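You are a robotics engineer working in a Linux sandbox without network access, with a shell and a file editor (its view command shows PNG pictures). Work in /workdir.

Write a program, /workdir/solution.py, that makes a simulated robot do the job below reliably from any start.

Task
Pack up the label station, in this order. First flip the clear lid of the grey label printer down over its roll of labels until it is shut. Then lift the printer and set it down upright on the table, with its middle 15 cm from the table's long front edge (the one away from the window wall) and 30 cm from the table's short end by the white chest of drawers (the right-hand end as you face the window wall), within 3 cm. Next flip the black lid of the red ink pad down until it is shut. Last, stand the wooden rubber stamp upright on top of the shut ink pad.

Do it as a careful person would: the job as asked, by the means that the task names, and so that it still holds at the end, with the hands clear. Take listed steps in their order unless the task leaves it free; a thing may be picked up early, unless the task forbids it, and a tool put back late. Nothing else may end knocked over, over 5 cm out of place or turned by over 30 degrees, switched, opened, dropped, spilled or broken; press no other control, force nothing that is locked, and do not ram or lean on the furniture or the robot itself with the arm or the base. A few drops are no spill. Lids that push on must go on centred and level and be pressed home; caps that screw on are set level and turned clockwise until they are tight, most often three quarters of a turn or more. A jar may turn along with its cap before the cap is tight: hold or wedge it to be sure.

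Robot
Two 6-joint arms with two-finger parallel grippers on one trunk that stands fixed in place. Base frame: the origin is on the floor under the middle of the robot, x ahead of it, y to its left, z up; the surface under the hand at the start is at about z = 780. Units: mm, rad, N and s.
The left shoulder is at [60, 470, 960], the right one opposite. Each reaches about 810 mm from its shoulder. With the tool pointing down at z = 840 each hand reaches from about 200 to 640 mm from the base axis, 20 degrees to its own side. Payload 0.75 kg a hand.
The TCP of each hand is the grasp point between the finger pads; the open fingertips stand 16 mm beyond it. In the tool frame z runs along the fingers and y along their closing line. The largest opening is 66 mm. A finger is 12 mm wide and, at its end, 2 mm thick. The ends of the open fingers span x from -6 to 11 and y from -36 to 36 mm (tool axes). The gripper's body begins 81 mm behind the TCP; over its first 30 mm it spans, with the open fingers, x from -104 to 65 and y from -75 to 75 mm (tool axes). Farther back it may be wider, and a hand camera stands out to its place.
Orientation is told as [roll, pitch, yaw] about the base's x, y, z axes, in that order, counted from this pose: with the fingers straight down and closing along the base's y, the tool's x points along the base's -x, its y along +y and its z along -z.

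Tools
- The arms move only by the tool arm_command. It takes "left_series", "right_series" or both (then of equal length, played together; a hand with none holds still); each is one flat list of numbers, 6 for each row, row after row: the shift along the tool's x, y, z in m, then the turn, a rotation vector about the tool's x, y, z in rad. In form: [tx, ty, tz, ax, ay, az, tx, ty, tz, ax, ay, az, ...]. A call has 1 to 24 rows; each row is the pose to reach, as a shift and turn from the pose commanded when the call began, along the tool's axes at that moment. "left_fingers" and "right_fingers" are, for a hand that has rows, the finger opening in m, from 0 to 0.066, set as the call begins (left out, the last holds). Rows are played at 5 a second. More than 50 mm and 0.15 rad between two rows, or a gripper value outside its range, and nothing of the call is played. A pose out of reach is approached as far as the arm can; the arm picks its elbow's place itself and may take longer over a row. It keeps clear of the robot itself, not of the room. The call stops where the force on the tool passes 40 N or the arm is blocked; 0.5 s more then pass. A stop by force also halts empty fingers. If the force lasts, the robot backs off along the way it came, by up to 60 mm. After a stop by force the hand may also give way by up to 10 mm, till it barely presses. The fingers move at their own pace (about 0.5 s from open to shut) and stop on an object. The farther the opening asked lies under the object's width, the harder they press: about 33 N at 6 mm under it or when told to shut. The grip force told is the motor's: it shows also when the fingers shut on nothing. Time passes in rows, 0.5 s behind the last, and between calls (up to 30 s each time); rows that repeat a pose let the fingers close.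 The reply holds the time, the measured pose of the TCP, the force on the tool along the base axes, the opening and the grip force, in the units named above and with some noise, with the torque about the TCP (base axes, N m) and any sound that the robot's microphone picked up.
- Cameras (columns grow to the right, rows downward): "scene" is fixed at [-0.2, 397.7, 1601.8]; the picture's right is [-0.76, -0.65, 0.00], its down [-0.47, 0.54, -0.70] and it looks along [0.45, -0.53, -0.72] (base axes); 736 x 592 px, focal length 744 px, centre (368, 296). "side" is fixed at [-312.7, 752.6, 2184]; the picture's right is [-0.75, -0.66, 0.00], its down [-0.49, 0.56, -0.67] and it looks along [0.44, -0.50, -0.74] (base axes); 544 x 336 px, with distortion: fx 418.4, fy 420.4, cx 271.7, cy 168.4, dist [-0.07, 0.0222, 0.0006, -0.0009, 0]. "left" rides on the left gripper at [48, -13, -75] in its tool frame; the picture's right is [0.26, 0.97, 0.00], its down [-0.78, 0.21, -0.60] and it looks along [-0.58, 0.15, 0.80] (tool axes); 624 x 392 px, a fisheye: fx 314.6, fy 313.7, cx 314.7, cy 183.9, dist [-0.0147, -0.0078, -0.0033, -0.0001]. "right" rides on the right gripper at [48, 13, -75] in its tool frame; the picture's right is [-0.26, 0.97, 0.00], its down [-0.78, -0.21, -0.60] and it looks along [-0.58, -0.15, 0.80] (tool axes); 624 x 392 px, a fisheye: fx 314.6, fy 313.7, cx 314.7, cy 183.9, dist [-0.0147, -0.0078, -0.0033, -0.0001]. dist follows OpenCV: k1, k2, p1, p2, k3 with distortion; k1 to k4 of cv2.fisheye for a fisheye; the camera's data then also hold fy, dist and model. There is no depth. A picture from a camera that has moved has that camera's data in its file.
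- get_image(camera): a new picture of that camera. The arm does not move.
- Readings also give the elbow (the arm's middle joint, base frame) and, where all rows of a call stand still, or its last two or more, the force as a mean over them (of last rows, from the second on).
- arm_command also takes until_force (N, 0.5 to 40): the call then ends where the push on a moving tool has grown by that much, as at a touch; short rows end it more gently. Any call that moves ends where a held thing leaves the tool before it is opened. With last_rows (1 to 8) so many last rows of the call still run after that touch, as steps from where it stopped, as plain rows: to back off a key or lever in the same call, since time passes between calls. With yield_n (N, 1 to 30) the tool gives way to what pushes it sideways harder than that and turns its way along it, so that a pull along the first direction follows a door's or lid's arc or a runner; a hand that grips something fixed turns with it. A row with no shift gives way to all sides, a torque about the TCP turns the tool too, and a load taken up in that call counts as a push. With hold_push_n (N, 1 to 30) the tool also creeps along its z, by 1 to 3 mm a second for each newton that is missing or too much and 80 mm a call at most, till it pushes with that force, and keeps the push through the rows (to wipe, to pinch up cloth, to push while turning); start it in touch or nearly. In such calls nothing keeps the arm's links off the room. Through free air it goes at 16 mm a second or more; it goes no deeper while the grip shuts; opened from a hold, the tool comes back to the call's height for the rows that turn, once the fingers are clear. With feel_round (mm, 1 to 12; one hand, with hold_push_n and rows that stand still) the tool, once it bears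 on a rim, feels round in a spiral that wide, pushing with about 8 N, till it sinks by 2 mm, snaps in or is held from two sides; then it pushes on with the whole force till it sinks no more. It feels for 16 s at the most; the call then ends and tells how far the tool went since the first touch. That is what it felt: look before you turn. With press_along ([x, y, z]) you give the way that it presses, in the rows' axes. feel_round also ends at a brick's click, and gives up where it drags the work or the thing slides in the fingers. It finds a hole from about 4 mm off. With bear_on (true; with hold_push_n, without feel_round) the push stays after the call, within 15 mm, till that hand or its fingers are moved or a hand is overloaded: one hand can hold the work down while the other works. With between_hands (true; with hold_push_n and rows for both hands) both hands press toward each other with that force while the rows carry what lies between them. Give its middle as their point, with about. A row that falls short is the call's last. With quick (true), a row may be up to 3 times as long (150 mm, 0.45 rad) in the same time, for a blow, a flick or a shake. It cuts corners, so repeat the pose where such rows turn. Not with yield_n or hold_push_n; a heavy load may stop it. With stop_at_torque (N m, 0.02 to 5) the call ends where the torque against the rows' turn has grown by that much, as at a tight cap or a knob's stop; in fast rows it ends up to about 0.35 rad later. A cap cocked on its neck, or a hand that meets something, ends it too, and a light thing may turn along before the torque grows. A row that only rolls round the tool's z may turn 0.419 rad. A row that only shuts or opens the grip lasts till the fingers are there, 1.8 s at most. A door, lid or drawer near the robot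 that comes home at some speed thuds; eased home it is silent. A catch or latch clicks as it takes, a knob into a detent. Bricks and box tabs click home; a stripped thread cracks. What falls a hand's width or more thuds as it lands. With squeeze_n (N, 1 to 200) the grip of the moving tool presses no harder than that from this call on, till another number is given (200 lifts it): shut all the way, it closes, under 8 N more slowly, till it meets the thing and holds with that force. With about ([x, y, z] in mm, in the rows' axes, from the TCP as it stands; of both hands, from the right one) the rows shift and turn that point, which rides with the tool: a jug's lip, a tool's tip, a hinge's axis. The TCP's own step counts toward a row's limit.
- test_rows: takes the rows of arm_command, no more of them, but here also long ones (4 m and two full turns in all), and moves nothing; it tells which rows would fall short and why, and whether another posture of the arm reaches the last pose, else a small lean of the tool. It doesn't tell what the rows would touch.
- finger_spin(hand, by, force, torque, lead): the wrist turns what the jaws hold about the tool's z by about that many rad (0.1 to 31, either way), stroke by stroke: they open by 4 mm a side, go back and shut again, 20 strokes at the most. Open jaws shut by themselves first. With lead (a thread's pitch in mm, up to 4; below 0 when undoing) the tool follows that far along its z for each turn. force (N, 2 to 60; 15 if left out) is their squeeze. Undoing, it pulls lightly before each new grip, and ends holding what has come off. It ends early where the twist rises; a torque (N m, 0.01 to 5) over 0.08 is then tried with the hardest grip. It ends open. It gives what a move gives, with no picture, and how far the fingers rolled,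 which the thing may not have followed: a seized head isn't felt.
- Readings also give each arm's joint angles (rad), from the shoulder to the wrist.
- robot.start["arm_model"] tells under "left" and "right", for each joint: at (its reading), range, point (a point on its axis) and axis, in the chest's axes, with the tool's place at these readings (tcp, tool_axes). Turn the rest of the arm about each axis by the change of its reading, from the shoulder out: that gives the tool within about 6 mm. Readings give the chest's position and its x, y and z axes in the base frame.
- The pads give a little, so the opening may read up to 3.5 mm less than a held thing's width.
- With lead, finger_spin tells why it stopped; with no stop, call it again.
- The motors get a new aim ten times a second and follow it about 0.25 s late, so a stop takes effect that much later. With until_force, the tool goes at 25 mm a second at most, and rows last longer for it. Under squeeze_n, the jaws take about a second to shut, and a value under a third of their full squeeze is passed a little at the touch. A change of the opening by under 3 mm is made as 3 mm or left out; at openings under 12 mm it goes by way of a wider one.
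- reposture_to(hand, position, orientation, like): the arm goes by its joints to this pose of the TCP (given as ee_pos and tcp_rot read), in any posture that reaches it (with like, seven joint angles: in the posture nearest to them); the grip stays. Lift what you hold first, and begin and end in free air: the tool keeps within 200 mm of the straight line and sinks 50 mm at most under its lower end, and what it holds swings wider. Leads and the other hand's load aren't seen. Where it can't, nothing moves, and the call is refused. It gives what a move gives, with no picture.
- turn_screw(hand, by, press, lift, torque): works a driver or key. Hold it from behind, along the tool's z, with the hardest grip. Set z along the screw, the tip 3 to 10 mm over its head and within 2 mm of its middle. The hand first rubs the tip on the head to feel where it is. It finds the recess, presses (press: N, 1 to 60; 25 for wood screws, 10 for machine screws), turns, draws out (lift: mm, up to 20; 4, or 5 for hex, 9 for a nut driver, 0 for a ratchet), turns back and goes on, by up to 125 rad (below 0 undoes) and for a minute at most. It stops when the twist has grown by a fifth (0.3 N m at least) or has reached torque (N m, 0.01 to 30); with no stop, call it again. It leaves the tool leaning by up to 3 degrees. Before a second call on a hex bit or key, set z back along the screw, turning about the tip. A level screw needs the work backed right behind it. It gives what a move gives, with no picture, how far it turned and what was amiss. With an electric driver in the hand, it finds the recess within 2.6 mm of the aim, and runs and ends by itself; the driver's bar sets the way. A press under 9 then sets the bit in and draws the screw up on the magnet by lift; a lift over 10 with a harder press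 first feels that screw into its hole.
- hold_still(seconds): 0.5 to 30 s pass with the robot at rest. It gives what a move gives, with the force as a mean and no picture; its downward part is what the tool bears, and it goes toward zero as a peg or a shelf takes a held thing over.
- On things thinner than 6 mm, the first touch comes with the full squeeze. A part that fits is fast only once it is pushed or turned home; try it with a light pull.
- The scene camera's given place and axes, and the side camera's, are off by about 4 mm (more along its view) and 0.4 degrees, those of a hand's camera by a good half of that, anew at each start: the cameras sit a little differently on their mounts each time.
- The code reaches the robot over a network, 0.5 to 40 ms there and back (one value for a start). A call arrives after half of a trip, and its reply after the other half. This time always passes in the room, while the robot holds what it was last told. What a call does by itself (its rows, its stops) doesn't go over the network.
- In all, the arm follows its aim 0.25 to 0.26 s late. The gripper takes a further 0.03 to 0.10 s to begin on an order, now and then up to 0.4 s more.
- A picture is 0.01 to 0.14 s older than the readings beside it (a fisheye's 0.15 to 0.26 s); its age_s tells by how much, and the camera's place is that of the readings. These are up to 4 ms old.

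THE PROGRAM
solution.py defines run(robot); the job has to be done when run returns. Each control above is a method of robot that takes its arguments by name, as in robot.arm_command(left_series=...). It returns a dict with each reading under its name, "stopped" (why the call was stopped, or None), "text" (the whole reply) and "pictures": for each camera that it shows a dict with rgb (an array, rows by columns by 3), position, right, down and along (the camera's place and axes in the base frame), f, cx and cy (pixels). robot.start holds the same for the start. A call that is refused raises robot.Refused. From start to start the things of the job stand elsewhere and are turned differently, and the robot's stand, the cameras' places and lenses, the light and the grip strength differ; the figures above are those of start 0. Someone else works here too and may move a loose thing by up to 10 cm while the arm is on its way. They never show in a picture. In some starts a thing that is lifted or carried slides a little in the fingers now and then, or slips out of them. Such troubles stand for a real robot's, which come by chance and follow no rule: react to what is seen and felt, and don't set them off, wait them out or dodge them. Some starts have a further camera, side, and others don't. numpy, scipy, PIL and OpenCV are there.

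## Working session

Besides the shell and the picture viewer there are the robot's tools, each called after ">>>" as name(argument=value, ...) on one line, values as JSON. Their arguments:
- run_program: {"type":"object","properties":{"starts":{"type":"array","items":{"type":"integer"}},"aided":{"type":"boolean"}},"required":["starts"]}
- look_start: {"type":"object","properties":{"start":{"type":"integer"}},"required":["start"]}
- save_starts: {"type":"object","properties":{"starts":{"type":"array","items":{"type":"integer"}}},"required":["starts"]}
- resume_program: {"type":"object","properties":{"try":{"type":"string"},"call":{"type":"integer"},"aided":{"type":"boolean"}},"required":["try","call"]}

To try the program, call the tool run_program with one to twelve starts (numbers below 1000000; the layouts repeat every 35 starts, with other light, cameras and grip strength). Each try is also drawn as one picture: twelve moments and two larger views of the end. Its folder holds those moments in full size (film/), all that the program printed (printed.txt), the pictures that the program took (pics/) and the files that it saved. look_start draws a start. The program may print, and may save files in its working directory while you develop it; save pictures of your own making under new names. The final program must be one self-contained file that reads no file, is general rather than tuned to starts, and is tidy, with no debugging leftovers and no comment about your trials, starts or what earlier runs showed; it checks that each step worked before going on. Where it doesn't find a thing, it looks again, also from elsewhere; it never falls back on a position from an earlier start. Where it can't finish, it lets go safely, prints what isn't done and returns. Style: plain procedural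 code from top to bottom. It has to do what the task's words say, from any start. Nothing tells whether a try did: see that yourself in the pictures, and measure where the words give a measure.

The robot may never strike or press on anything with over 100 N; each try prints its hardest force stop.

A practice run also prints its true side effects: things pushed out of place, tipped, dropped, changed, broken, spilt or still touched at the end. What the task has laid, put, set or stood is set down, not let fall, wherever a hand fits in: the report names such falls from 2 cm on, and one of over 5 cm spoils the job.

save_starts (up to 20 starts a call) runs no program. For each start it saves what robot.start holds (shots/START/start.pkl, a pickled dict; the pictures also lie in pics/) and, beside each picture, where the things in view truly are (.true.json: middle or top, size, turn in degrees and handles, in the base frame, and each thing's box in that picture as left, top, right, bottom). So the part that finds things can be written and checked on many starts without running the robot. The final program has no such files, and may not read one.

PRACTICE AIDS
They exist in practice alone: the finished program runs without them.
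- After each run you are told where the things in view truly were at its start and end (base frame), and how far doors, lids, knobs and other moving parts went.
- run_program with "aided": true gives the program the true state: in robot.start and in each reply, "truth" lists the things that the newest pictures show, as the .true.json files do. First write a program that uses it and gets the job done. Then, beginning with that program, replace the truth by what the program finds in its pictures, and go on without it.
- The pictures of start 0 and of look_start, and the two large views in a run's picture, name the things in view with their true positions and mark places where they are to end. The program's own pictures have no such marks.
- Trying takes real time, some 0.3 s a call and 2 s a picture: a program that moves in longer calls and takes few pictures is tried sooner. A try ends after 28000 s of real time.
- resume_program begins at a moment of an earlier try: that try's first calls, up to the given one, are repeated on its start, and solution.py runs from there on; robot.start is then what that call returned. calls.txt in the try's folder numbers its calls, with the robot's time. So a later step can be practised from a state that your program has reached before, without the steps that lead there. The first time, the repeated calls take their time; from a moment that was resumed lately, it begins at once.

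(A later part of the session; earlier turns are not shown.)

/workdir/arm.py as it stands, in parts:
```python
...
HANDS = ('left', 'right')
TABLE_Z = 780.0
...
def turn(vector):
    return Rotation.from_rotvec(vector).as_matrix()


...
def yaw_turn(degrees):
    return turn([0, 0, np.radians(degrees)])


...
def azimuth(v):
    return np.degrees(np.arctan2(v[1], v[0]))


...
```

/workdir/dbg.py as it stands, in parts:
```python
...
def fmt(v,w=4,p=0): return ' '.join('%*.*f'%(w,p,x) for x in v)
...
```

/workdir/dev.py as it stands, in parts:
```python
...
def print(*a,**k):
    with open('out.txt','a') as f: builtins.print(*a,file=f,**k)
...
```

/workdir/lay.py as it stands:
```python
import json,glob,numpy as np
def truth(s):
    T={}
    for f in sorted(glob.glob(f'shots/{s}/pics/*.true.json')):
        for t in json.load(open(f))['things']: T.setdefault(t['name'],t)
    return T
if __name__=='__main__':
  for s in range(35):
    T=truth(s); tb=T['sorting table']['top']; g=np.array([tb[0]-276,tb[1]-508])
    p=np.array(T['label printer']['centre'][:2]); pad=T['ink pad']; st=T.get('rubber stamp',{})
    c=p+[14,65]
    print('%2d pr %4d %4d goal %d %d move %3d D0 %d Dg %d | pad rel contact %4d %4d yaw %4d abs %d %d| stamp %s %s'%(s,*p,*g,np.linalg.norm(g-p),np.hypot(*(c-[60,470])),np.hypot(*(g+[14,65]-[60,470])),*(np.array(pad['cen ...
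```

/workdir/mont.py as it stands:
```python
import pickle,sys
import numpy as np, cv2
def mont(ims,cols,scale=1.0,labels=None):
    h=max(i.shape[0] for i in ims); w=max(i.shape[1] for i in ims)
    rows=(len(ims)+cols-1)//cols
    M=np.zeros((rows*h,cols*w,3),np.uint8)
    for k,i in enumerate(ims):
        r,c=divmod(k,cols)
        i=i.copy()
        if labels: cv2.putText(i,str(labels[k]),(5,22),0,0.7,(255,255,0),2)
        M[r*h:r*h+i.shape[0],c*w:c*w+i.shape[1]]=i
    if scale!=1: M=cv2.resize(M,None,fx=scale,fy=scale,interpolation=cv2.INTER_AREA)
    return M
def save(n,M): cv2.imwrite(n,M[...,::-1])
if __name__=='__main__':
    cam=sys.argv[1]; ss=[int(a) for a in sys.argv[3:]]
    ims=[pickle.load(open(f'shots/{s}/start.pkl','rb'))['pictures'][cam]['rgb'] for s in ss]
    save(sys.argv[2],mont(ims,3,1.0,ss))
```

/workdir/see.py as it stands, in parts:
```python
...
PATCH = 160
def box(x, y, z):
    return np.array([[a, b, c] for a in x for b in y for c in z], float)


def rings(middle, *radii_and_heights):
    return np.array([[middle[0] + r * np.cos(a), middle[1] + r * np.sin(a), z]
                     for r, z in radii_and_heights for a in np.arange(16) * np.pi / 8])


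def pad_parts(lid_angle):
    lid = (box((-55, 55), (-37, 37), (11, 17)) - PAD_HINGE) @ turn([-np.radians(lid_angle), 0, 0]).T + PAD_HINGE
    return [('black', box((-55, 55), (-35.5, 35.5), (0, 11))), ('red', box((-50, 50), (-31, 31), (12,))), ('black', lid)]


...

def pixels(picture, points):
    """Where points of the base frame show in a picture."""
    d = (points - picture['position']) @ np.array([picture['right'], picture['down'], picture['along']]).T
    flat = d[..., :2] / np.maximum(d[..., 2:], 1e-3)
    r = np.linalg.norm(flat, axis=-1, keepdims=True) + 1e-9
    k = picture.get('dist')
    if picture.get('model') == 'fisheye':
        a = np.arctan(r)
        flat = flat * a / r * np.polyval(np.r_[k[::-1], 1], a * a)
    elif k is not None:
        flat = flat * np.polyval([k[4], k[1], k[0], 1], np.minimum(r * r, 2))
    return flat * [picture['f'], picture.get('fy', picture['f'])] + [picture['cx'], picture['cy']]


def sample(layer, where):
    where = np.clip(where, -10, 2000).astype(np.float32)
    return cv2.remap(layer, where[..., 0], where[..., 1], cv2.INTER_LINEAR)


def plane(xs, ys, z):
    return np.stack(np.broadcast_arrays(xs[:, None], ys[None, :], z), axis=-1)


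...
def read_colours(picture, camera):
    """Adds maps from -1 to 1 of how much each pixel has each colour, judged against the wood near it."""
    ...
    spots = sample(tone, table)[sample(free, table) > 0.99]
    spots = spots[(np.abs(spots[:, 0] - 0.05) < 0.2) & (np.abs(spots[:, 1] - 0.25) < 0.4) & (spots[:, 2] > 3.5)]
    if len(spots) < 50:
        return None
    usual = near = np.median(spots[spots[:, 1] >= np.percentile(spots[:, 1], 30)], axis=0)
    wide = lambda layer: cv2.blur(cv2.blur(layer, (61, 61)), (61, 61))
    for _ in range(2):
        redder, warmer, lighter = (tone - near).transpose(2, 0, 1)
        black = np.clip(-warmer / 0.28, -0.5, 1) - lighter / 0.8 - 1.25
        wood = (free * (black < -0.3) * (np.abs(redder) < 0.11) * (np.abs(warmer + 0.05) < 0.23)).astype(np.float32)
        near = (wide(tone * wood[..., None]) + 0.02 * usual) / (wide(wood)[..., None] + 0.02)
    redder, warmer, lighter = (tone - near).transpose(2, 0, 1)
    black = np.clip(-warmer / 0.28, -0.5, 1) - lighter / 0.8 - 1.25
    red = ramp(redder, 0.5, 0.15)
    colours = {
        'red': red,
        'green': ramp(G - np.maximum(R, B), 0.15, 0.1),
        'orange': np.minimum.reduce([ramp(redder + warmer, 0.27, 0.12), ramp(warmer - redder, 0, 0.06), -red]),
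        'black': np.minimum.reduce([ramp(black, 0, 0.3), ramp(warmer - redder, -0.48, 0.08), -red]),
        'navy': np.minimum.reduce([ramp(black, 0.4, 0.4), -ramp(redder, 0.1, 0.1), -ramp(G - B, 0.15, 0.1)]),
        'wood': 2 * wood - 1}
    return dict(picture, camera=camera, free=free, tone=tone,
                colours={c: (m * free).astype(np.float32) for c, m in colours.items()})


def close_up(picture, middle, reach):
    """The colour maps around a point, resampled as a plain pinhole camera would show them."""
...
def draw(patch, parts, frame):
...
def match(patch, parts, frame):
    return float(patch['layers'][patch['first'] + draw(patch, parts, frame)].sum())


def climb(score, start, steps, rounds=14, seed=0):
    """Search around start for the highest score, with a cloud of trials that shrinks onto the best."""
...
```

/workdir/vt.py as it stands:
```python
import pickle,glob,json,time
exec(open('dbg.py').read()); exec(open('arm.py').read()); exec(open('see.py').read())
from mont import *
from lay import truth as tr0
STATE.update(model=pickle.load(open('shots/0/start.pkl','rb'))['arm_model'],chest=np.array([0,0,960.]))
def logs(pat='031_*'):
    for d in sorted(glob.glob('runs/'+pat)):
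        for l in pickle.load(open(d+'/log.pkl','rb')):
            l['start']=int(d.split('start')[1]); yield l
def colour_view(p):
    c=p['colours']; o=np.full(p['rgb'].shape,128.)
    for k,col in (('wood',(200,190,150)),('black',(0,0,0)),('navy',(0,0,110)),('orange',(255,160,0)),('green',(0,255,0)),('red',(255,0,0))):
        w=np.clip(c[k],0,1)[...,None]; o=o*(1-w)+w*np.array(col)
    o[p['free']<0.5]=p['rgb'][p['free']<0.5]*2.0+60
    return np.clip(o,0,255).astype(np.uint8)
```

View /workdir/v/a.png

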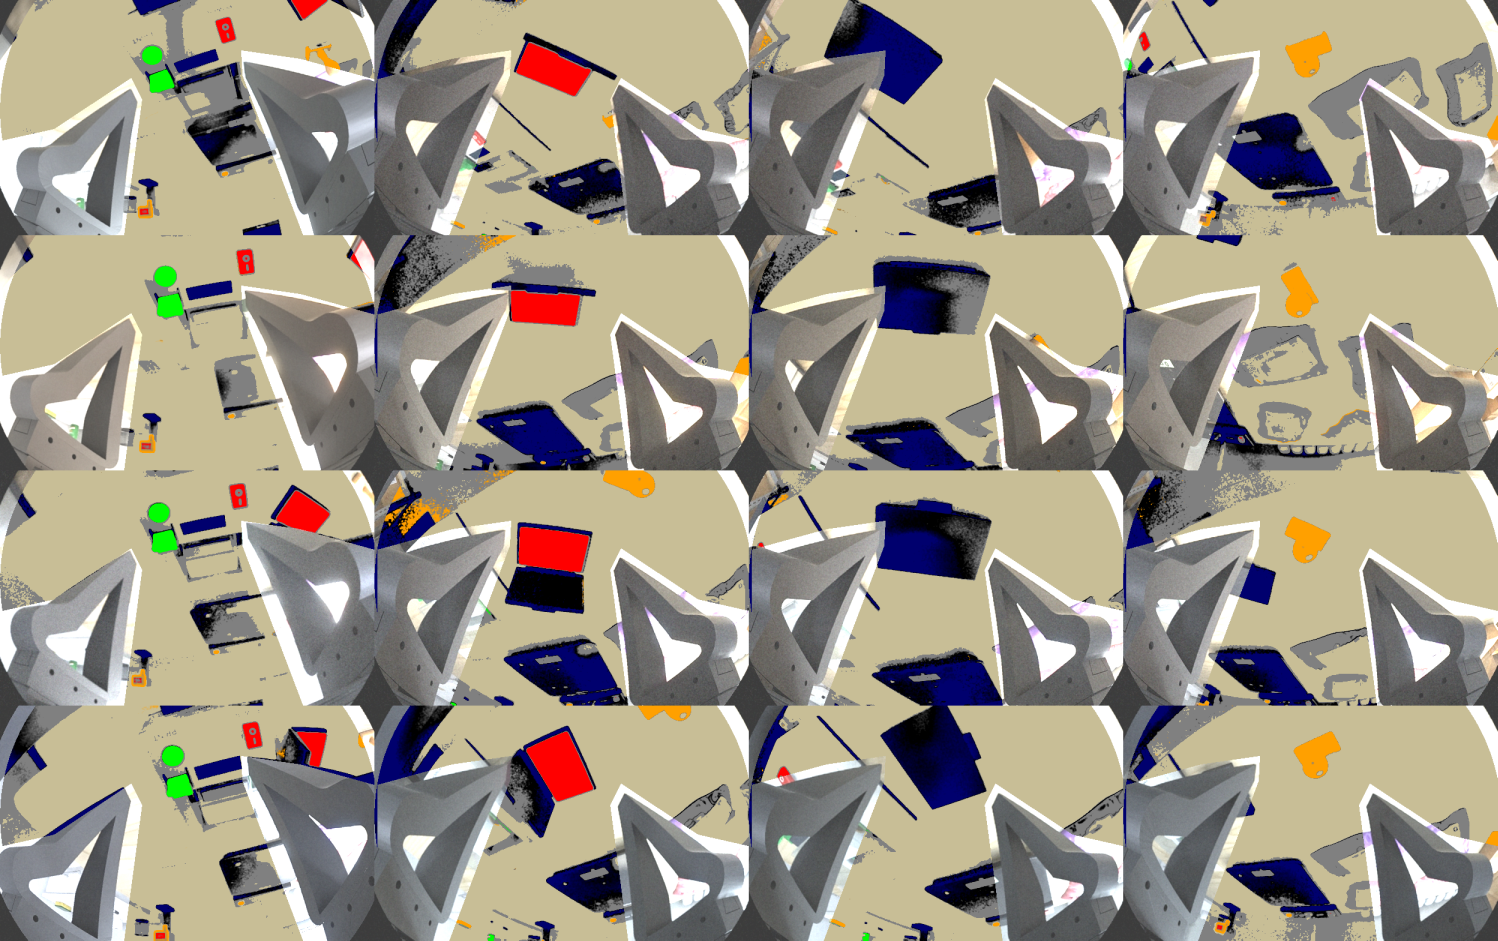

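View /workdir/v/b.png

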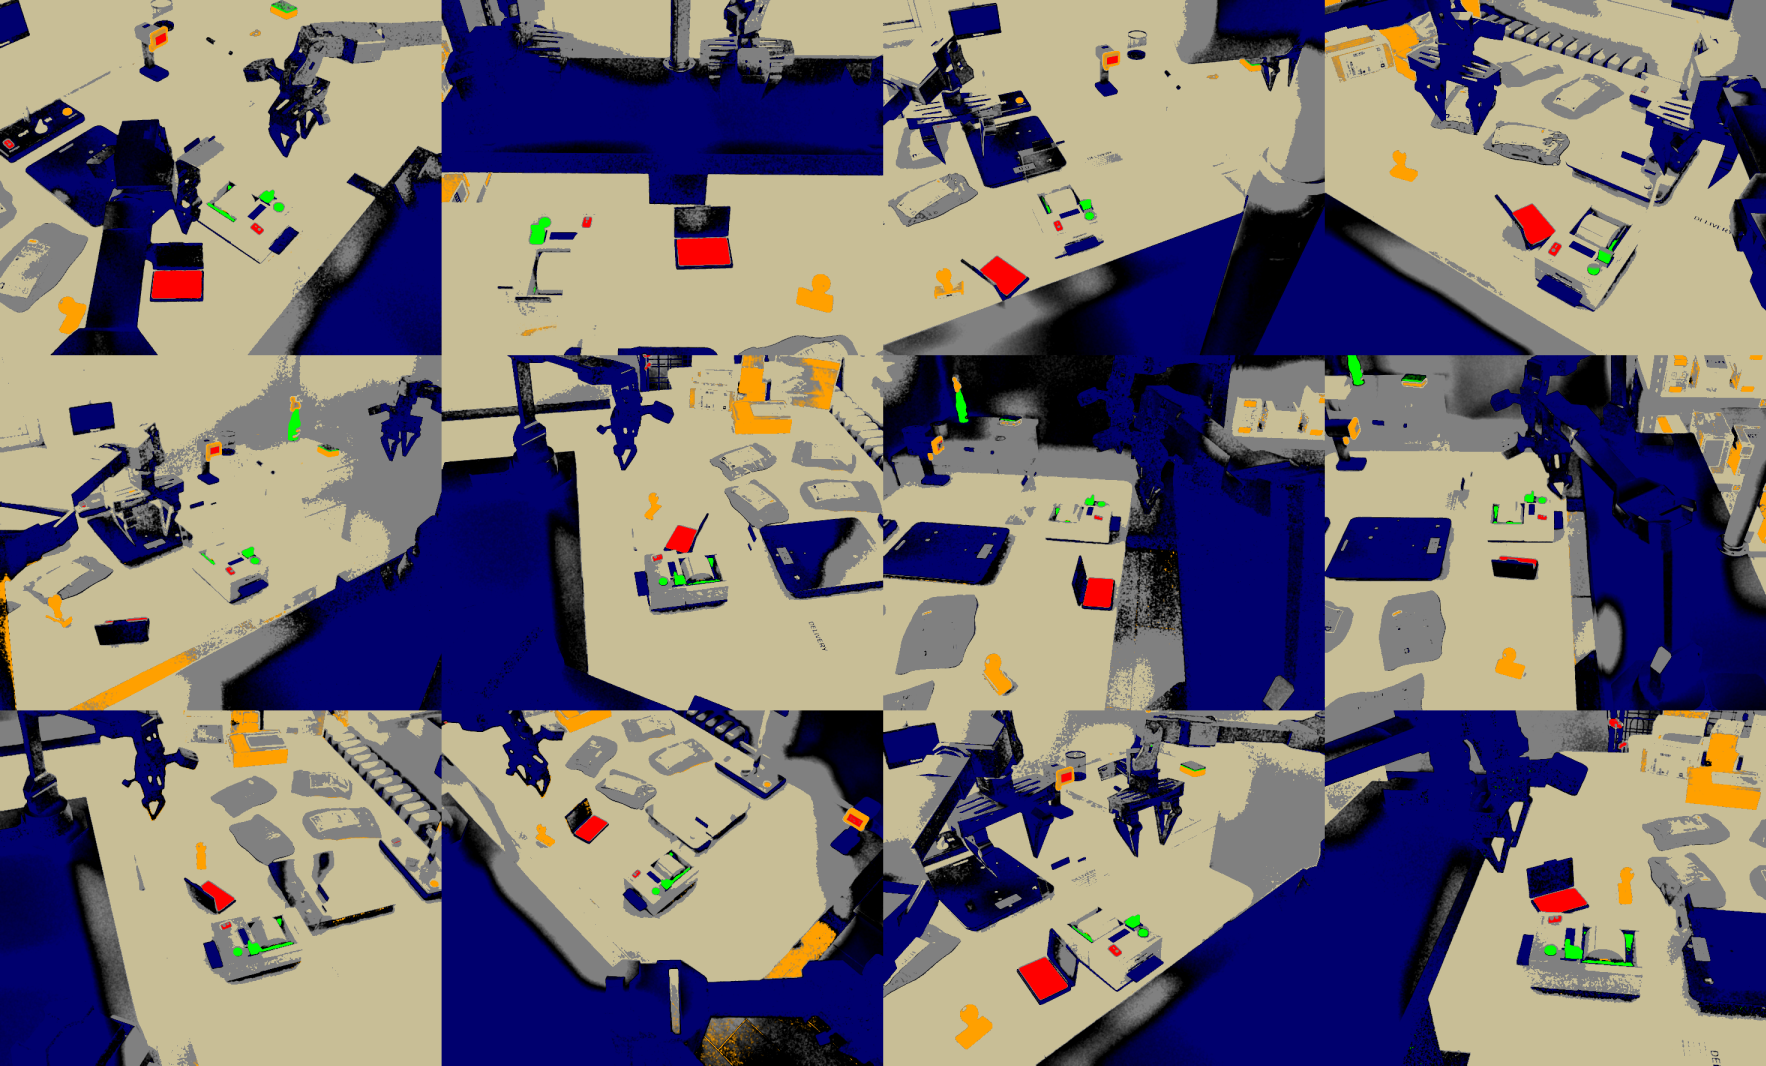

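```bash
cd /workdir; python3 - <<'P'
s=open('see.py').read()
s=s.replace("- lighter / 0.8 - 1.25","- lighter / 0.8 - 1.1")
s=s.replace("(black < -0.3)","(black < -0.2)")
s=s.replace("""        'wood': 2 * wood - 1}
""","""        'wood': 2 * wood - 1}
    colours['not black'] = -0.5 * colours['black']
    colours['not orange'] = -0.5 * colours['orange']
""")
a=s.index('def pad_parts'); b=s.index('def pixels')
s=s[:a]+'''def pad_model(lid_angle):
    lid = (box((-56, 56), (-37, 37), (11, 17)) - PAD_HINGE) @ turn([-np.radians(lid_angle), 0, 0]).T + PAD_HINGE
    parts = [('black', box((-55, 55), (-35.5, 35.5), (0, 11))), ('red', box((-50, 50), (-31, 31), (12,))), ('black', lid)]
    if lid_angle == 0:
        return dict(parts=[('not black', box((-70, 70), (-50, 50), (0, 17)))] + parts, mark=('black', (0, 0, 17), 30), reach=105)
    return dict(parts=parts, mark=('red', (0, 0, 12), 20), reach=125)


# A model lists convex coloured parts in the thing's own frame, whose origin is on the table;
# its mark is the colour, place and size of the spot by which it is first picked out.
PAD_HINGE = np.array([0.0, 37.0, 8.0])
PRINTER = dict(mark=('green', (-48, -40, 80), 8), reach=85, parts=[
    ('navy', box((-24, -10), (-24, 24), (76,))),
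    ('green', rings((-48, -40), (11, 76), (11, 80))),
    ('red', box((-62, -36), (32, 48), (76, 82))),
    ('green', box((-24, -2), (-56, -34), (76, 88))),
    ('green', box((-24, -18), (-56, -34), (76, 100)))])
STAMP = dict(mark=('orange', (0, 0, 35), 12), reach=75, parts=[
    ('not orange', rings((0, 0), (42, 0), (42, 18), (24, 80))),
    ('orange', box((-31, 31), (-16, 16), (3, 18))),
    ('orange', rings((0, 0), (9, 18), (7, 40))),
    ('orange', rings((0, 0), (7, 38), (15, 55), (16, 62), (14, 70), (8, 76), (1, 78)))])


'''+s[b:]
s+='''

def frame_of(place):
    return np.array([place[0], place[1], TABLE_Z]), yaw_turn(place[2])


def candidates(picture, model):
    """The points of the work area that look most like the model's mark."""
    colour, point, size = model['mark']
    spots = plane(np.arange(170, 680, 3.0), np.arange(-480, 560, 3.0), TABLE_Z + point[2])
    seen = np.maximum(sample(picture['colours'][colour], pixels(picture, spots)), 0)
    spot = cv2.GaussianBlur(seen, (0, 0), size / 3) - cv2.GaussianBlur(seen, (0, 0), size * 0.6)
    peaks = (spot == cv2.dilate(spot, np.ones((7, 7)))) & (spot > 0.02)
    return spots[peaks][np.argsort(-spot[peaks])[:5]]


def quality(patch, parts, frame):
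    """Mean agreement of a model's colours with the picture; hidden parts count as none."""
    labels = draw(patch, parts, frame)
    values = patch['layers'][patch['first'] + labels]
    shares = [(values[labels == k].sum(), (labels == k).sum()) for k in {patch['labels'][c] for c, _ in parts}]
    weights = np.sqrt([n for _, n in shares])
    return float(sum(v / max(n, 1) * w for (v, n), w in zip(shares, weights)) / max(weights.sum(), 1))


def find(picture, model):
    """The best place (x, y, yaw) for a model on the table, and how well it fits there."""
    parts, mark = model['parts'], np.array(model['mark'][1], float)
    middle = np.mean([p.mean(axis=0) for _, p in parts], axis=0)
    trials = []
    for spot in candidates(picture, model):
        patch = close_up(picture, spot, model['reach'] + 50)
        size = 0.8 * model['mark'][2]
        for yaw in range(-180, 180, 15):
            around = [np.r_[(spot - yaw_turn(yaw) @ (mark + [0, shift, 0]))[:2], yaw] for shift in (-size, 0, size)]
            trials.append(max(((quality(patch, parts, frame_of(p)), p, patch) for p in around), key=lambda t: t[0]))
    found = []
    for _, place, patch in sorted(trials, key=lambda t: -t[0])[:5]:
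        place, _ = climb(lambda p: match(patch, parts, frame_of(p)), place, (6, 6, 6), 9)
        found.append((quality(patch, parts, frame_of(place)), place))
    fit, place = max(found, key=lambda t: t[0], default=(-1, None))
    return place, fit


def refine(picture, model, place):
    """The model's frame as this camera sees it. A hand's camera is not quite where it is read,
    so for it the frame may also lean and stand off the table."""
    parts = model['parts']
    middle = np.mean([p.mean(axis=0) for _, p in parts], axis=0)
    origin, axes = frame_of(place)
    centre = origin + axes @ middle
    ray = (centre - picture['position']) / (centre - picture['position'])[2]
    patch = close_up(picture, centre, model['reach'])
    free = 6 if picture['camera'] in HANDS else 3

    def frame(v):
        v = np.r_[v, 0, 0, 0]
        R = turn(np.radians([v[4], v[5], 0])) @ yaw_turn(place[2] + v[2])
        return centre + [v[0], v[1], 0] + v[3] * ray - R @ middle, R
    doubt = np.array([np.inf, np.inf, np.inf, 12, 3.5, 3.5])[:free]
    v, _ = climb(lambda v: match(patch, parts, frame(v)) - PRIOR * np.sum((v / doubt) ** 2),
                 np.zeros(free), (2, 2, 2, 6, 2.5, 2.5)[:free], 4 * free)
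    return frame(v), quality(patch, parts, frame(v))
PRIOR=5
'''
open('see.py','w').write(s)
s=open('vt.py').read()
s+='''
def overlay(p,model,frame,size=320):
    parts=model['parts']; mid=np.mean([q.mean(0) for _,q in parts],0)
    pa=close_up(p,frame[0]+frame[1]@mid,model['reach'])
    w=cv2.resize(pa['where'].astype(np.float32),(size,size),interpolation=cv2.INTER_LINEAR)
    im=cv2.remap(p['rgb'],w[...,0],w[...,1],cv2.INTER_CUBIC); im=(255*(im/255.)**0.7).astype(np.uint8)
    for c,q in parts:
        if c.startswith('not'): continue
        d=(q@frame[1].T+frame[0]-pa['position'])@pa['axes'].T
        f=((d[:,:2]/d[:,2:]*pa['f']+PATCH/2+0.5)*size/PATCH-0.5)*16
        cv2.polylines(im,[cv2.convexHull(f.astype(np.int32))],True,(0,255,255),1,cv2.LINE_AA,4)
    return im
def wrap(a,m=360): return (a+m/2)%m-m/2
MODELS={'label printer':(lambda:PRINTER,90,360),'ink pad':(lambda:pad_model(100),0,360),'rubber stamp':(lambda:STAMP,0,180)}
'''
open('vt.py','w').write(s)
P
cat > ev1.py <<'P'
exec(open('vt.py').read())
import sys
cam=sys.argv[1]; E={n:[] for n in MODELS}; bad=[];names=[]; t0=time.time()
for s in range(int(sys.argv[2]),int(sys.argv[3])):
    P=pickle.load(open(f'shots/{s}/start.pkl','rb'))['pictures']; T=tr0(s)
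    if cam not in P: continue
    p=read_colours(P[cam],cam)
    for n,(m,dy,mod) in MODELS.items():
        if n not in T: continue
        m=m(); pl,q0=find(p,m)
        if pl is None: print(s,n,'none'); continue
        fr,q=refine(p,m,pl); t=T[n]
        e=np.r_[fr[0][:2]-t['centre'][:2],wrap(azimuth(fr[1][:,0])-t['yaw']-dy,mod),q]; E[n].append(e)
        if np.hypot(*e[:2])>18 or abs(e[2])>10 or q<0.45: print(s,n,e[:3],'%.2f'%q); bad.append(overlay(p,m,fr,240)); names.append(s)
for n in E:
    e=np.array(E[n]); ok=np.hypot(e[:,0],e[:,1])<30; print(n,ok.sum(),len(e),'mean',e[ok].mean(0)[:3],'sd',e[ok].std(0)[:3],'q %.2f min %.2f'%(e[ok,3].mean(),e[ok,3].min()))
print(time.time()-t0)
if bad: save('v/%s.png'%cam,mont(bad[:28],7,1,names))
P
(OMP_NUM_THREADS=1 python3 ev1.py scene 0 40 > v/o1.txt & OMP_NUM_THREADS=1 python3 ev1.py side 0 40 > v/o2.txt; wait); cat v/o1.txt v/o2.txt
```

```text
1 label printer [-17.3  12.3   0.1] 0.40
1 ink pad [-18.5  15.8  -0.1] 0.76
1 rubber stamp [-14.5  14.8   7.9] 0.62
2 label printer [-7.4 -3.1  2.2] 0.43
3 label printer [2.5 6.1 2.9] 0.34
3 rubber stamp [ 1.   8.3 46.6] 0.50
5 ink pad [ 0.1  1.4 -2.2] 0.39
5 rubber stamp [  0.2   3.6 -15.3] 0.42
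6 label printer [-5.9 11.3  1.6] 0.35
6 rubber stamp [-5.4  6.7 16.1] 0.50
7 ink pad [-0.9  0.6 -1.8] 0.38
7 rubber stamp [ -3.5   2.4 -10.5] 0.60
8 ink pad [ 0.8  4.4 -2.7] 0.44
8 rubber stamp [ 2.9  3.9 20. ] 0.58
9 rubber stamp [ 4.  -2.  11.5] 0.55
10 label printer [-2.9  6.1  1.6] 0.43
10 rubber stamp [-5.9  7.8 16.1] 0.49
12 rubber stamp [ -8.9   4.6 -14.5] 0.42
15 label printer [ 2.7 10.8  2.6] 0.32
16 ink pad [ 4.6 -0.9  2.5] 0.36
16 rubber stamp [ 6.6 -2.4 11.1] 0.47
17 label printer [-6.5 -2.6  2.4] 0.41
20 ink pad [-0.1 -3.3 -3.1] 0.39
21 label printer [ 23.9 -15.6   1.6] 0.68
21 ink pad [ 21.9 -12.9   0.4] 0.64
21 rubber stamp [20.2 -7.9 -4.6] 0.62
25 rubber stamp [ 15.1   3.7 -16.7] 0.53
29 label printer [ -7.1 -13.4   1.7] 0.30
29 ink pad [ -29.9 -120.2 -171.6] -0.32
29 rubber stamp [ -3.2 -20.9 -22.8] 0.43
30 rubber stamp [  5.7 -21.8  10.1] 0.57
32 label printer [-1.4  8.6  2.5] 0.44
32 rubber stamp [-3.4 24.6 80.1] 0.40
label printer 40 40 mean [-0.4  1.7  1.8] sd [7.  6.4 0.7] q 0.52 min 0.30
ink pad 39 40 mean [-0.1  0.9  0.3] sd [6.9 6.6 1.4] q 0.65 min 0.36
rubber stamp 40 40 mean [-0.3  0.9  4.1] sd [ 7.2  8.9 17.1] q 0.55 min 0.40
32.05557727813721
0 label printer [3.6 5.1 2.3] 0.17
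0 ink pad [ 2.6  6.1 12.5] 0.44
1 label printer [1.2 6.9 1.4] 0.32
2 label printer [ 3.1 -0.   4. ] -0.09
2 ink pad [ 1.   1.1 -7.3] 0.10
2 rubber stamp [ 5.  -1.3 12.6] 0.48
3 label printer [-6.3 -0.9  0.9] 0.25
4 label printer [-0.7 -3.3  1.4] 0.34
5 label printer [-1.8  8.3  2.6] 0.13
5 rubber stamp [ 3.4 50.1  7. ] 0.08
6 label printer [-62.9 -90.3 174.5] -0.16
6 rubber stamp [ 3.1 -1.5 24.2] 0.47
7 label printer [ 2.6 -4.4  1.3] 0.19
7 rubber stamp [-0.9 -2.7 21.9] 0.45
8 label printer [ 0.3 -4.9  2.6] 0.30
9 label printer [ 3.3 -1.1  2.6] 0.08
9 ink pad [ 3.5 -2.1  0.8] 0.21
10 label printer [-1.3 -5.2  2.3] 0.30
11 label printer [-0.3 -3.3  1.4] 0.39
11 ink pad [-47.1  -5.2 -91.1] 0.25
12 label printer [-7.5 -0.7 -2.3] 0.18
13 label printer [-3.4 -6.9  1.6] 0.28
14 label printer [ 3.5 -9.1  2.1] 0.18
15 label printer [-5.1  3.   1.7] 0.09
15 rubber stamp [ -9.2   4.3 -19.3] 0.46
16 label printer none
16 rubber stamp [-0.6  2.1 10.5] 0.48
17 label printer [ 6.6 -6.3  1.8] 0.03
17 ink pad [  7.9 -10.2  -3.6] 0.40
17 rubber stamp [  7.6 -10.2  30.9] 0.32
18 ink pad [-230.9 -307.7 -148.7] 0.19
19 label printer [ 2.5 -5.   2.1] 0.37
20 label printer [2.7 1.1 2.3] 0.17
20 ink pad [3.6 1.7 0. ] 0.36
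21 label printer [3.3 1.4 1.9] 0.33
21 rubber stamp [ 3.3  1.3 -7.1] 0.44
22 rubber stamp [-0.4  3.   6.5] 0.38
23 label printer [  3.1 -10.4   1.1] 0.07
23 ink pad none
23 rubber stamp [ 4.1 -7.8  7.8] 0.35
24 label printer [3.2 2.9 1.5] -0.07
24 ink pad [ 1.   2.  -1.5] 0.31
24 rubber stamp [  4.5   4.4 -10.1] 0.45
25 label printer [ 1.3 -9.4  3. ] 0.22
27 label printer [2.  1.5 1.9] 0.18
27 ink pad [ -4.8  -3.1 156.5] 0.28
27 rubber stamp [ 9.   5.6 28.8] 0.40
28 label printer [ 2.9 -4.7  3.6] 0.24
29 label printer [ 1.2 -6.4  3.3] 0.12
30 label printer [6.  0.9 2.5] 0.20
30 ink pad [ 6.8 -0.1  1.6] 0.31
31 label printer [ 6.3 -9.5  2.8] -0.00
31 rubber stamp [ 1.6 -6.8 37. ] 0.45
32 label printer [2.2 7.2 2.3] 0.18
32 ink pad [ 0.9  6.  -5.3] 0.07
33 label printer [-3.4 -1.9  4.1] 0.18
33 ink pad [-3.6 -6.5 -5.6] 0.19
34 label printer [-93.9 -44.1 102.1] -0.12
35 label printer [ 0.6 -3.7  0.1] 0.31
35 ink pad [-261.2 -122.1 -151.4] 0.22
36 label printer [-1.5 -7.2  2.2] 0.31
37 label printer [-9.9 -4.1 -0.2] 0.13
37 ink pad [-10.4  -7.    4.7] 0.20
37 rubber stamp [ -7.   -6.8 -14. ] 0.58
38 label printer [-0.8 -2.9  3.6] 0.26
39 label printer [ 0.4 -0.3  3.8] 0.04
39 ink pad [ 2.4 -1.5 -3.2] 0.28
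39 rubber stamp [  4.5  -0.7 -14.9] 0.44
label printer 37 39 mean [ 0.7 -2.1  2. ] sd [4.  4.7 1.2] q 0.21 min -0.09
ink pad 36 39 mean [ 0.4 -1.1  4.5] sd [ 4.3  4.3 25.9] q 0.48 min 0.07
rubber stamp 39 40 mean [ 1.7 -1.8  4. ] sd [ 4.2  4.4 12.2] q 0.52 min 0.32
29.0089213848114
```

```bash
cd /workdir; cat > ev2.py <<'P'
exec(open('vt.py').read())
import sys
ims=[];names=[]
for l in logs(sys.argv[1]):
    if l['hand'] not in HANDS or l['tag'].startswith('corner'): continue
    if len(sys.argv)>2 and not any(l['tag'].startswith(k) for k in sys.argv[2].split(',')): continue
    k=l['tag'].split()[0]
    n={'open':'label printer','tab':'label printer','pad':'ink pad','padshut':'ink pad','stamp':'rubber stamp'}[k]
    m,dy,mod=MODELS[n]; m=m()
    if k=='padshut': m=pad_model(0); mod=180
    p=read_colours(l['pic'],l['hand']); pl,q0=find(p,m)
    if pl is None: print(l['start'],l['tag'],'none'); continue
    fr,q=refine(p,m,pl); t=l['truth'][n]
    yaw=azimuth(fr[1][:,0]); yaw=yaw-wrap(yaw-t['yaw']-dy,mod)
    tf=frame_of([*t['centre'][:2],yaw])
    Rw=tf[1]@fr[1].T; tip=l['tool'][0]; true_tip=tf[0]+Rw@(tip-fr[0]); cam=tf[0]+Rw@(p['position']-fr[0])
    rv=np.degrees(Rotation.from_matrix(Rw).as_rotvec())
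    print('%2d %-14s q %.2f %.2f tip err %s | cam err %s | rot %s | in tool %s'%(l['start'],l['tag'],q0,q,fmt(true_tip-tip),fmt(cam-p['position']),fmt(rv,5,1),fmt(l['tool'][1].T@rv,5,1)))
    ims.append(overlay(p,m,fr,300)); names.append('%d %s'%(l['start'],l['tag']))
save('v/a.png',mont(ims[:24],6,1,names))
P
python3 ev2.py '031_*' open,tab
```

```text
 1 open           q 0.43 0.55 tip err   -9    8    7 | cam err  -19   14    3 | rot  -0.1  -4.7  -6.9 | in tool   3.4  -3.3   6.8
 1 tab far        q 0.40 0.75 tip err  -13   12    8 | cam err  -18   11    2 | rot   4.1  -5.0  -3.7 | in tool  -3.0  -5.0   4.6
 1 tab near       q 0.49 0.67 tip err   -9   13    8 | cam err  -13   14    4 | rot   3.2  -3.5  -4.2 | in tool  -2.0  -3.5   4.9
 1 tab near flat  q 0.46 0.64 tip err  -19   18    6 | cam err  -21   16    0 | rot   6.0  -4.3  -0.8 | in tool  -4.1  -4.3   4.5
 1 tab far flat   q 0.43 0.67 tip err  -16   19    8 | cam err  -17   18    6 | rot   6.5  -2.2  -2.2 | in tool  -3.6  -2.2   5.8
12 open           q 0.53 0.58 tip err   -3   -4   -1 | cam err   -8   -3   -3 | rot  -0.6  -2.7   0.4 | in tool   2.2  -1.6  -0.4
12 tab far        q 0.53 0.75 tip err    0   -6    4 | cam err   -4  -11    1 | rot   1.3  -2.8   2.0 | in tool  -1.8  -2.8  -1.6
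12 tab near       q 0.54 0.69 tip err    2   -3    5 | cam err    1   -3    4 | rot  -0.1  -1.2   0.6 | in tool  -0.1  -1.2  -0.6
12 tab near flat  q 0.38 0.56 tip err    3   -0    8 | cam err    3   -0    8 | rot   0.5   0.1  -0.1 | in tool  -0.3   0.1   0.5
12 tab far flat   q 0.42 0.61 tip err    3   -2    8 | cam err    3   -5    7 | rot   1.1  -0.6   0.9 | in tool  -1.4  -0.6   0.0
16 open           q 0.44 0.57 tip err   -2   -4    5 | cam err   -7   -5    3 | rot   1.0  -2.6  -0.7 | in tool   1.3  -2.4   0.7
16 tab far        q 0.35 0.68 tip err   -4   -1    8 | cam err  -10   -4    3 | rot   1.7  -4.3   0.9 | in tool  -1.8  -4.3  -0.5
16 tab near       q 0.47 0.67 tip err   -0    2    8 | cam err   -4    1    4 | rot   0.5  -3.2   0.1 | in tool  -0.5  -3.2   0.1
16 tab near flat  q 0.28 0.59 tip err   -3    3   11 | cam err   -5    2    9 | rot   2.0  -1.6   0.2 | in tool  -1.7  -1.6   1.1
16 tab far flat   q 0.30 0.59 tip err   -3    5   12 | cam err   -5    4    9 | rot   1.1  -1.8  -0.1 | in tool  -0.8  -1.8   0.8
31 open           q 0.53 0.64 tip err  -12    1    4 | cam err  -11    1    4 | rot   1.4   1.8  -4.0 | in tool  -2.2  -0.3   4.0
31 tab far        q 0.68 0.73 tip err   -2  -11   -3 | cam err   -0  -11   -1 | rot   2.7   1.2  -2.6 | in tool  -1.9   1.2   3.2
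31 tab near       q 0.64 0.69 tip err    2   -8   -1 | cam err    7   -6    2 | rot   1.5   2.7  -4.0 | in tool  -0.5   2.7   4.3
31 tab near flat  q 0.52 0.54 tip err    9  -15   -3 | cam err   14   -5    4 | rot   1.3   4.0  -6.6 | in tool   3.2   4.0   5.9
31 tab far flat   q 0.55 0.60 tip err    8  -14   -3 | cam err   13   -6    5 | rot   1.6   4.3  -5.6 | in tool   2.4   4.3   5.3
```

View /workdir/v/a.png

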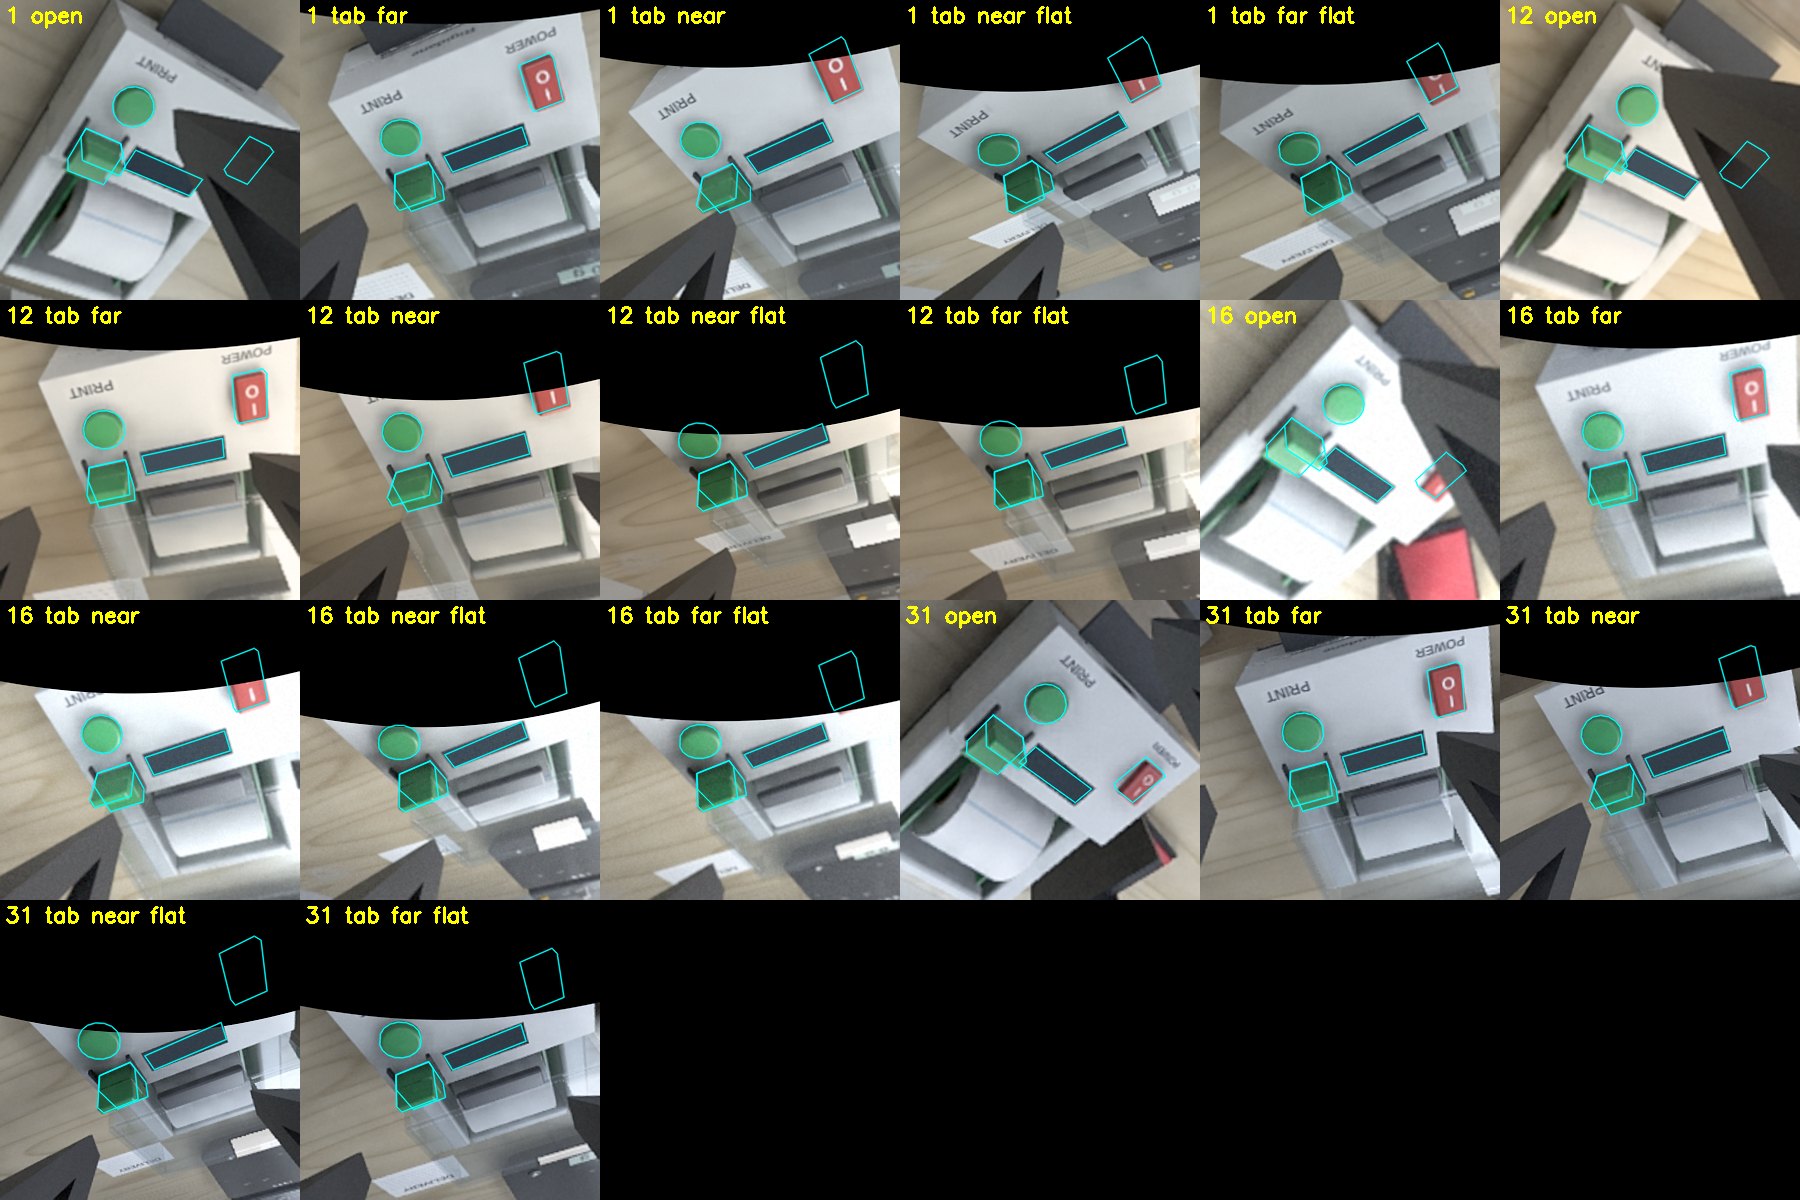

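```bash
cd /workdir; cat runs/028_start12/pics/014_right.json | head -c 600; cat > cal1.py <<'P'
exec(open('vt.py').read())
def load(f):
    j=json.load(open(f[:-4]+'.json')); j={k:(np.array(v) if isinstance(v,list) else v) for k,v in j.items()}
    j['rgb']=cv2.imread(f)[...,::-1].copy(); return j
pics=[read_colours(l['pic'],'right') for l in logs() if l['hand']=='right' and l['tag'][:3] in('ope','tab')]
for f in sorted(glob.glob('runs/028*/pics/0[12]*right.png'))+sorted(glob.glob('runs/029*/pics/01[46]_right.png'))+sorted(glob.glob('runs/030*/pics/01[68]_right.png')): pics.append(read_colours(load(f),'right'))
names='dx0 dx1 dy0 dy1 kr kz sx sy sz lx0 lx1 ly0 ly1 lz tx0 tx1 tz sx0 kx'.split()
d=np.array([-24,-10,-24,24,11,80,13,8,82,-24,-2,-56,-34,88,-24,-18,100,-49,-48.])
def model(d):
    return dict(PRINTER,parts=[('navy',box(d[0:2],d[2:4],(76,))),('green',rings((-48,-40),(d[4],76),(d[4],d[5]))),('red',box((d[17]-d[6],d[17]+d[6]),(40-d[7],40+d[7]),(76,d[8]))),
      ('green',box(d[9:11],d[11:13],(76,d[13]))),('green',box(d[14:16],d[11:13],(76,d[16])))])
places=[find(p,PRINTER)[0] for p in pics]
for it in range(6):
    m=model(d); fr=[refine(p,m,pl) for p,pl in zip(pics,places)]
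    pa=[close_up(p,f[0][0]+f[0][1]@[-30,-15,82],85) for p,f in zip(pics,fr)]
    tot=lambda d:sum(match(a,model(d)['parts'],f[0]) for a,f in zip(pa,fr))
    for rep in range(2):
      for i in range(len(d)-1):
        c=[d+np.eye(len(d))[i]*s for s in(-2,-1,-0.5,0,0.5,1,2)]; d=c[int(np.argmax([tot(x) for x in c]))]
    print(it,np.mean([f[1] for f in fr]),tot(d),dict(zip(names,d.tolist())))
m=model(d); m['parts']+=[('x',box((-11,1),(-25,25),(93,97)))]
save('v/a.png',mont([overlay(p,m,f[0],420) for p,f in list(zip(pics,fr))[-12:]],4))
P
python3 cal1.py
```

```text
{"position": [388.5, -301.9, 918.5], "right": [-0.9683, 0.1424, 0.2053], "down": [0.2023, -0.0353, 0.9787], "along": [0.1466, 0.9892, 0.0054], "f": 314.6, "cx": 314.7, "cy": 183.9, "fy": 313.7, "dist": [-0.0147, -0.0078, -0.0033, -0.0001], "model": "fisheye", "age_s": 0.186}0 0.6307652376831426 34457.9423828125 {'dx0': -25.5, 'dx1': -10.0, 'dy0': -24.0, 'dy1': 24.0, 'kr': 10.5, 'kz': 80.5, 'sx': 12.0, 'sy': 6.5, 'sz': 83.5, 'lx0': -23.0, 'lx1': -2.0, 'ly0': -56.0, 'ly1': -35.5, 'lz': 87.0, 'tx0': -23.0, 'tx1': -18.0, 'tz': 100.5, 'sx0': -48.5, 'kx': -48.0}
1 0.69630741704774 34753.38366699219 {'dx0': -25.5, 'dx1': -10.0, 'dy0': -24.5, 'dy1': 23.5, 'kr': 10.5, 'kz': 80.5, 'sx': 11.0, 'sy': 6.5, 'sz': 84.0, 'lx0': -21.0, 'lx1': -1.0, 'ly0': -56.0, 'ly1': -35.5, 'lz': 86.5, 'tx0': -22.5, 'tx1': -18.0, 'tz': 100.5, 'sx0': -48.0, 'kx': -48.0}
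2 0.7099678038125903 34739.18243408203 {'dx0': -25.5, 'dx1': -10.0, 'dy0': -24.5, 'dy1': 23.5, 'kr': 10.5, 'kz': 80.5, 'sx': 11.0, 'sy': 6.5, 'sz': 83.5, 'lx0': -18.5, 'lx1': -1.0, 'ly0': -56.0, 'ly1': -35.5, 'lz': 86.5, 'tx0': -22.0, 'tx1': -18.0, 'tz': 100.5, 'sx0': -47.5, 'kx': -48.0}
3 0.7176968991399755 34751.49035644531 {'dx0': -25.5, 'dx1': -10.0, 'dy0': -24.0, 'dy1': 23.5, 'kr': 10.5, 'kz': 80.5, 'sx': 11.0, 'sy': 6.5, 'sz': 83.5, 'lx0': -19.5, 'lx1': -1.0, 'ly0': -56.0, 'ly1': -35.5, 'lz': 86.5, 'tx0': -22.0, 'tx1': -17.5, 'tz': 100.0, 'sx0': -47.5, 'kx': -48.0}
4 0.7195175965418299 34730.21862792969 {'dx0': -25.5, 'dx1': -10.0, 'dy0': -24.0, 'dy1': 23.5, 'kr': 10.5, 'kz': 80.5, 'sx': 11.0, 'sy': 6.5, 'sz': 83.5, 'lx0': -19.0, 'lx1': -1.0, 'ly0': -56.0, 'ly1': -35.5, 'lz': 86.5, 'tx0': -22.0, 'tx1': -17.0, 'tz': 100.0, 'sx0': -47.5, 'kx': -48.0}
5 0.7193005309382215 34813.368896484375 {'dx0': -25.5, 'dx1': -10.0, 'dy0': -24.0, 'dy1': 23.5, 'kr': 10.5, 'kz': 80.5, 'sx': 11.0, 'sy': 6.5, 'sz': 83.5, 'lx0': -17.0, 'lx1': 0.0, 'ly0': -56.0, 'ly1': -35.5, 'lz': 85.5, 'tx0': -22.0, 'tx1': -17.0, 'tz': 100.0, 'sx0': -47.5, 'kx': -48.0}
```

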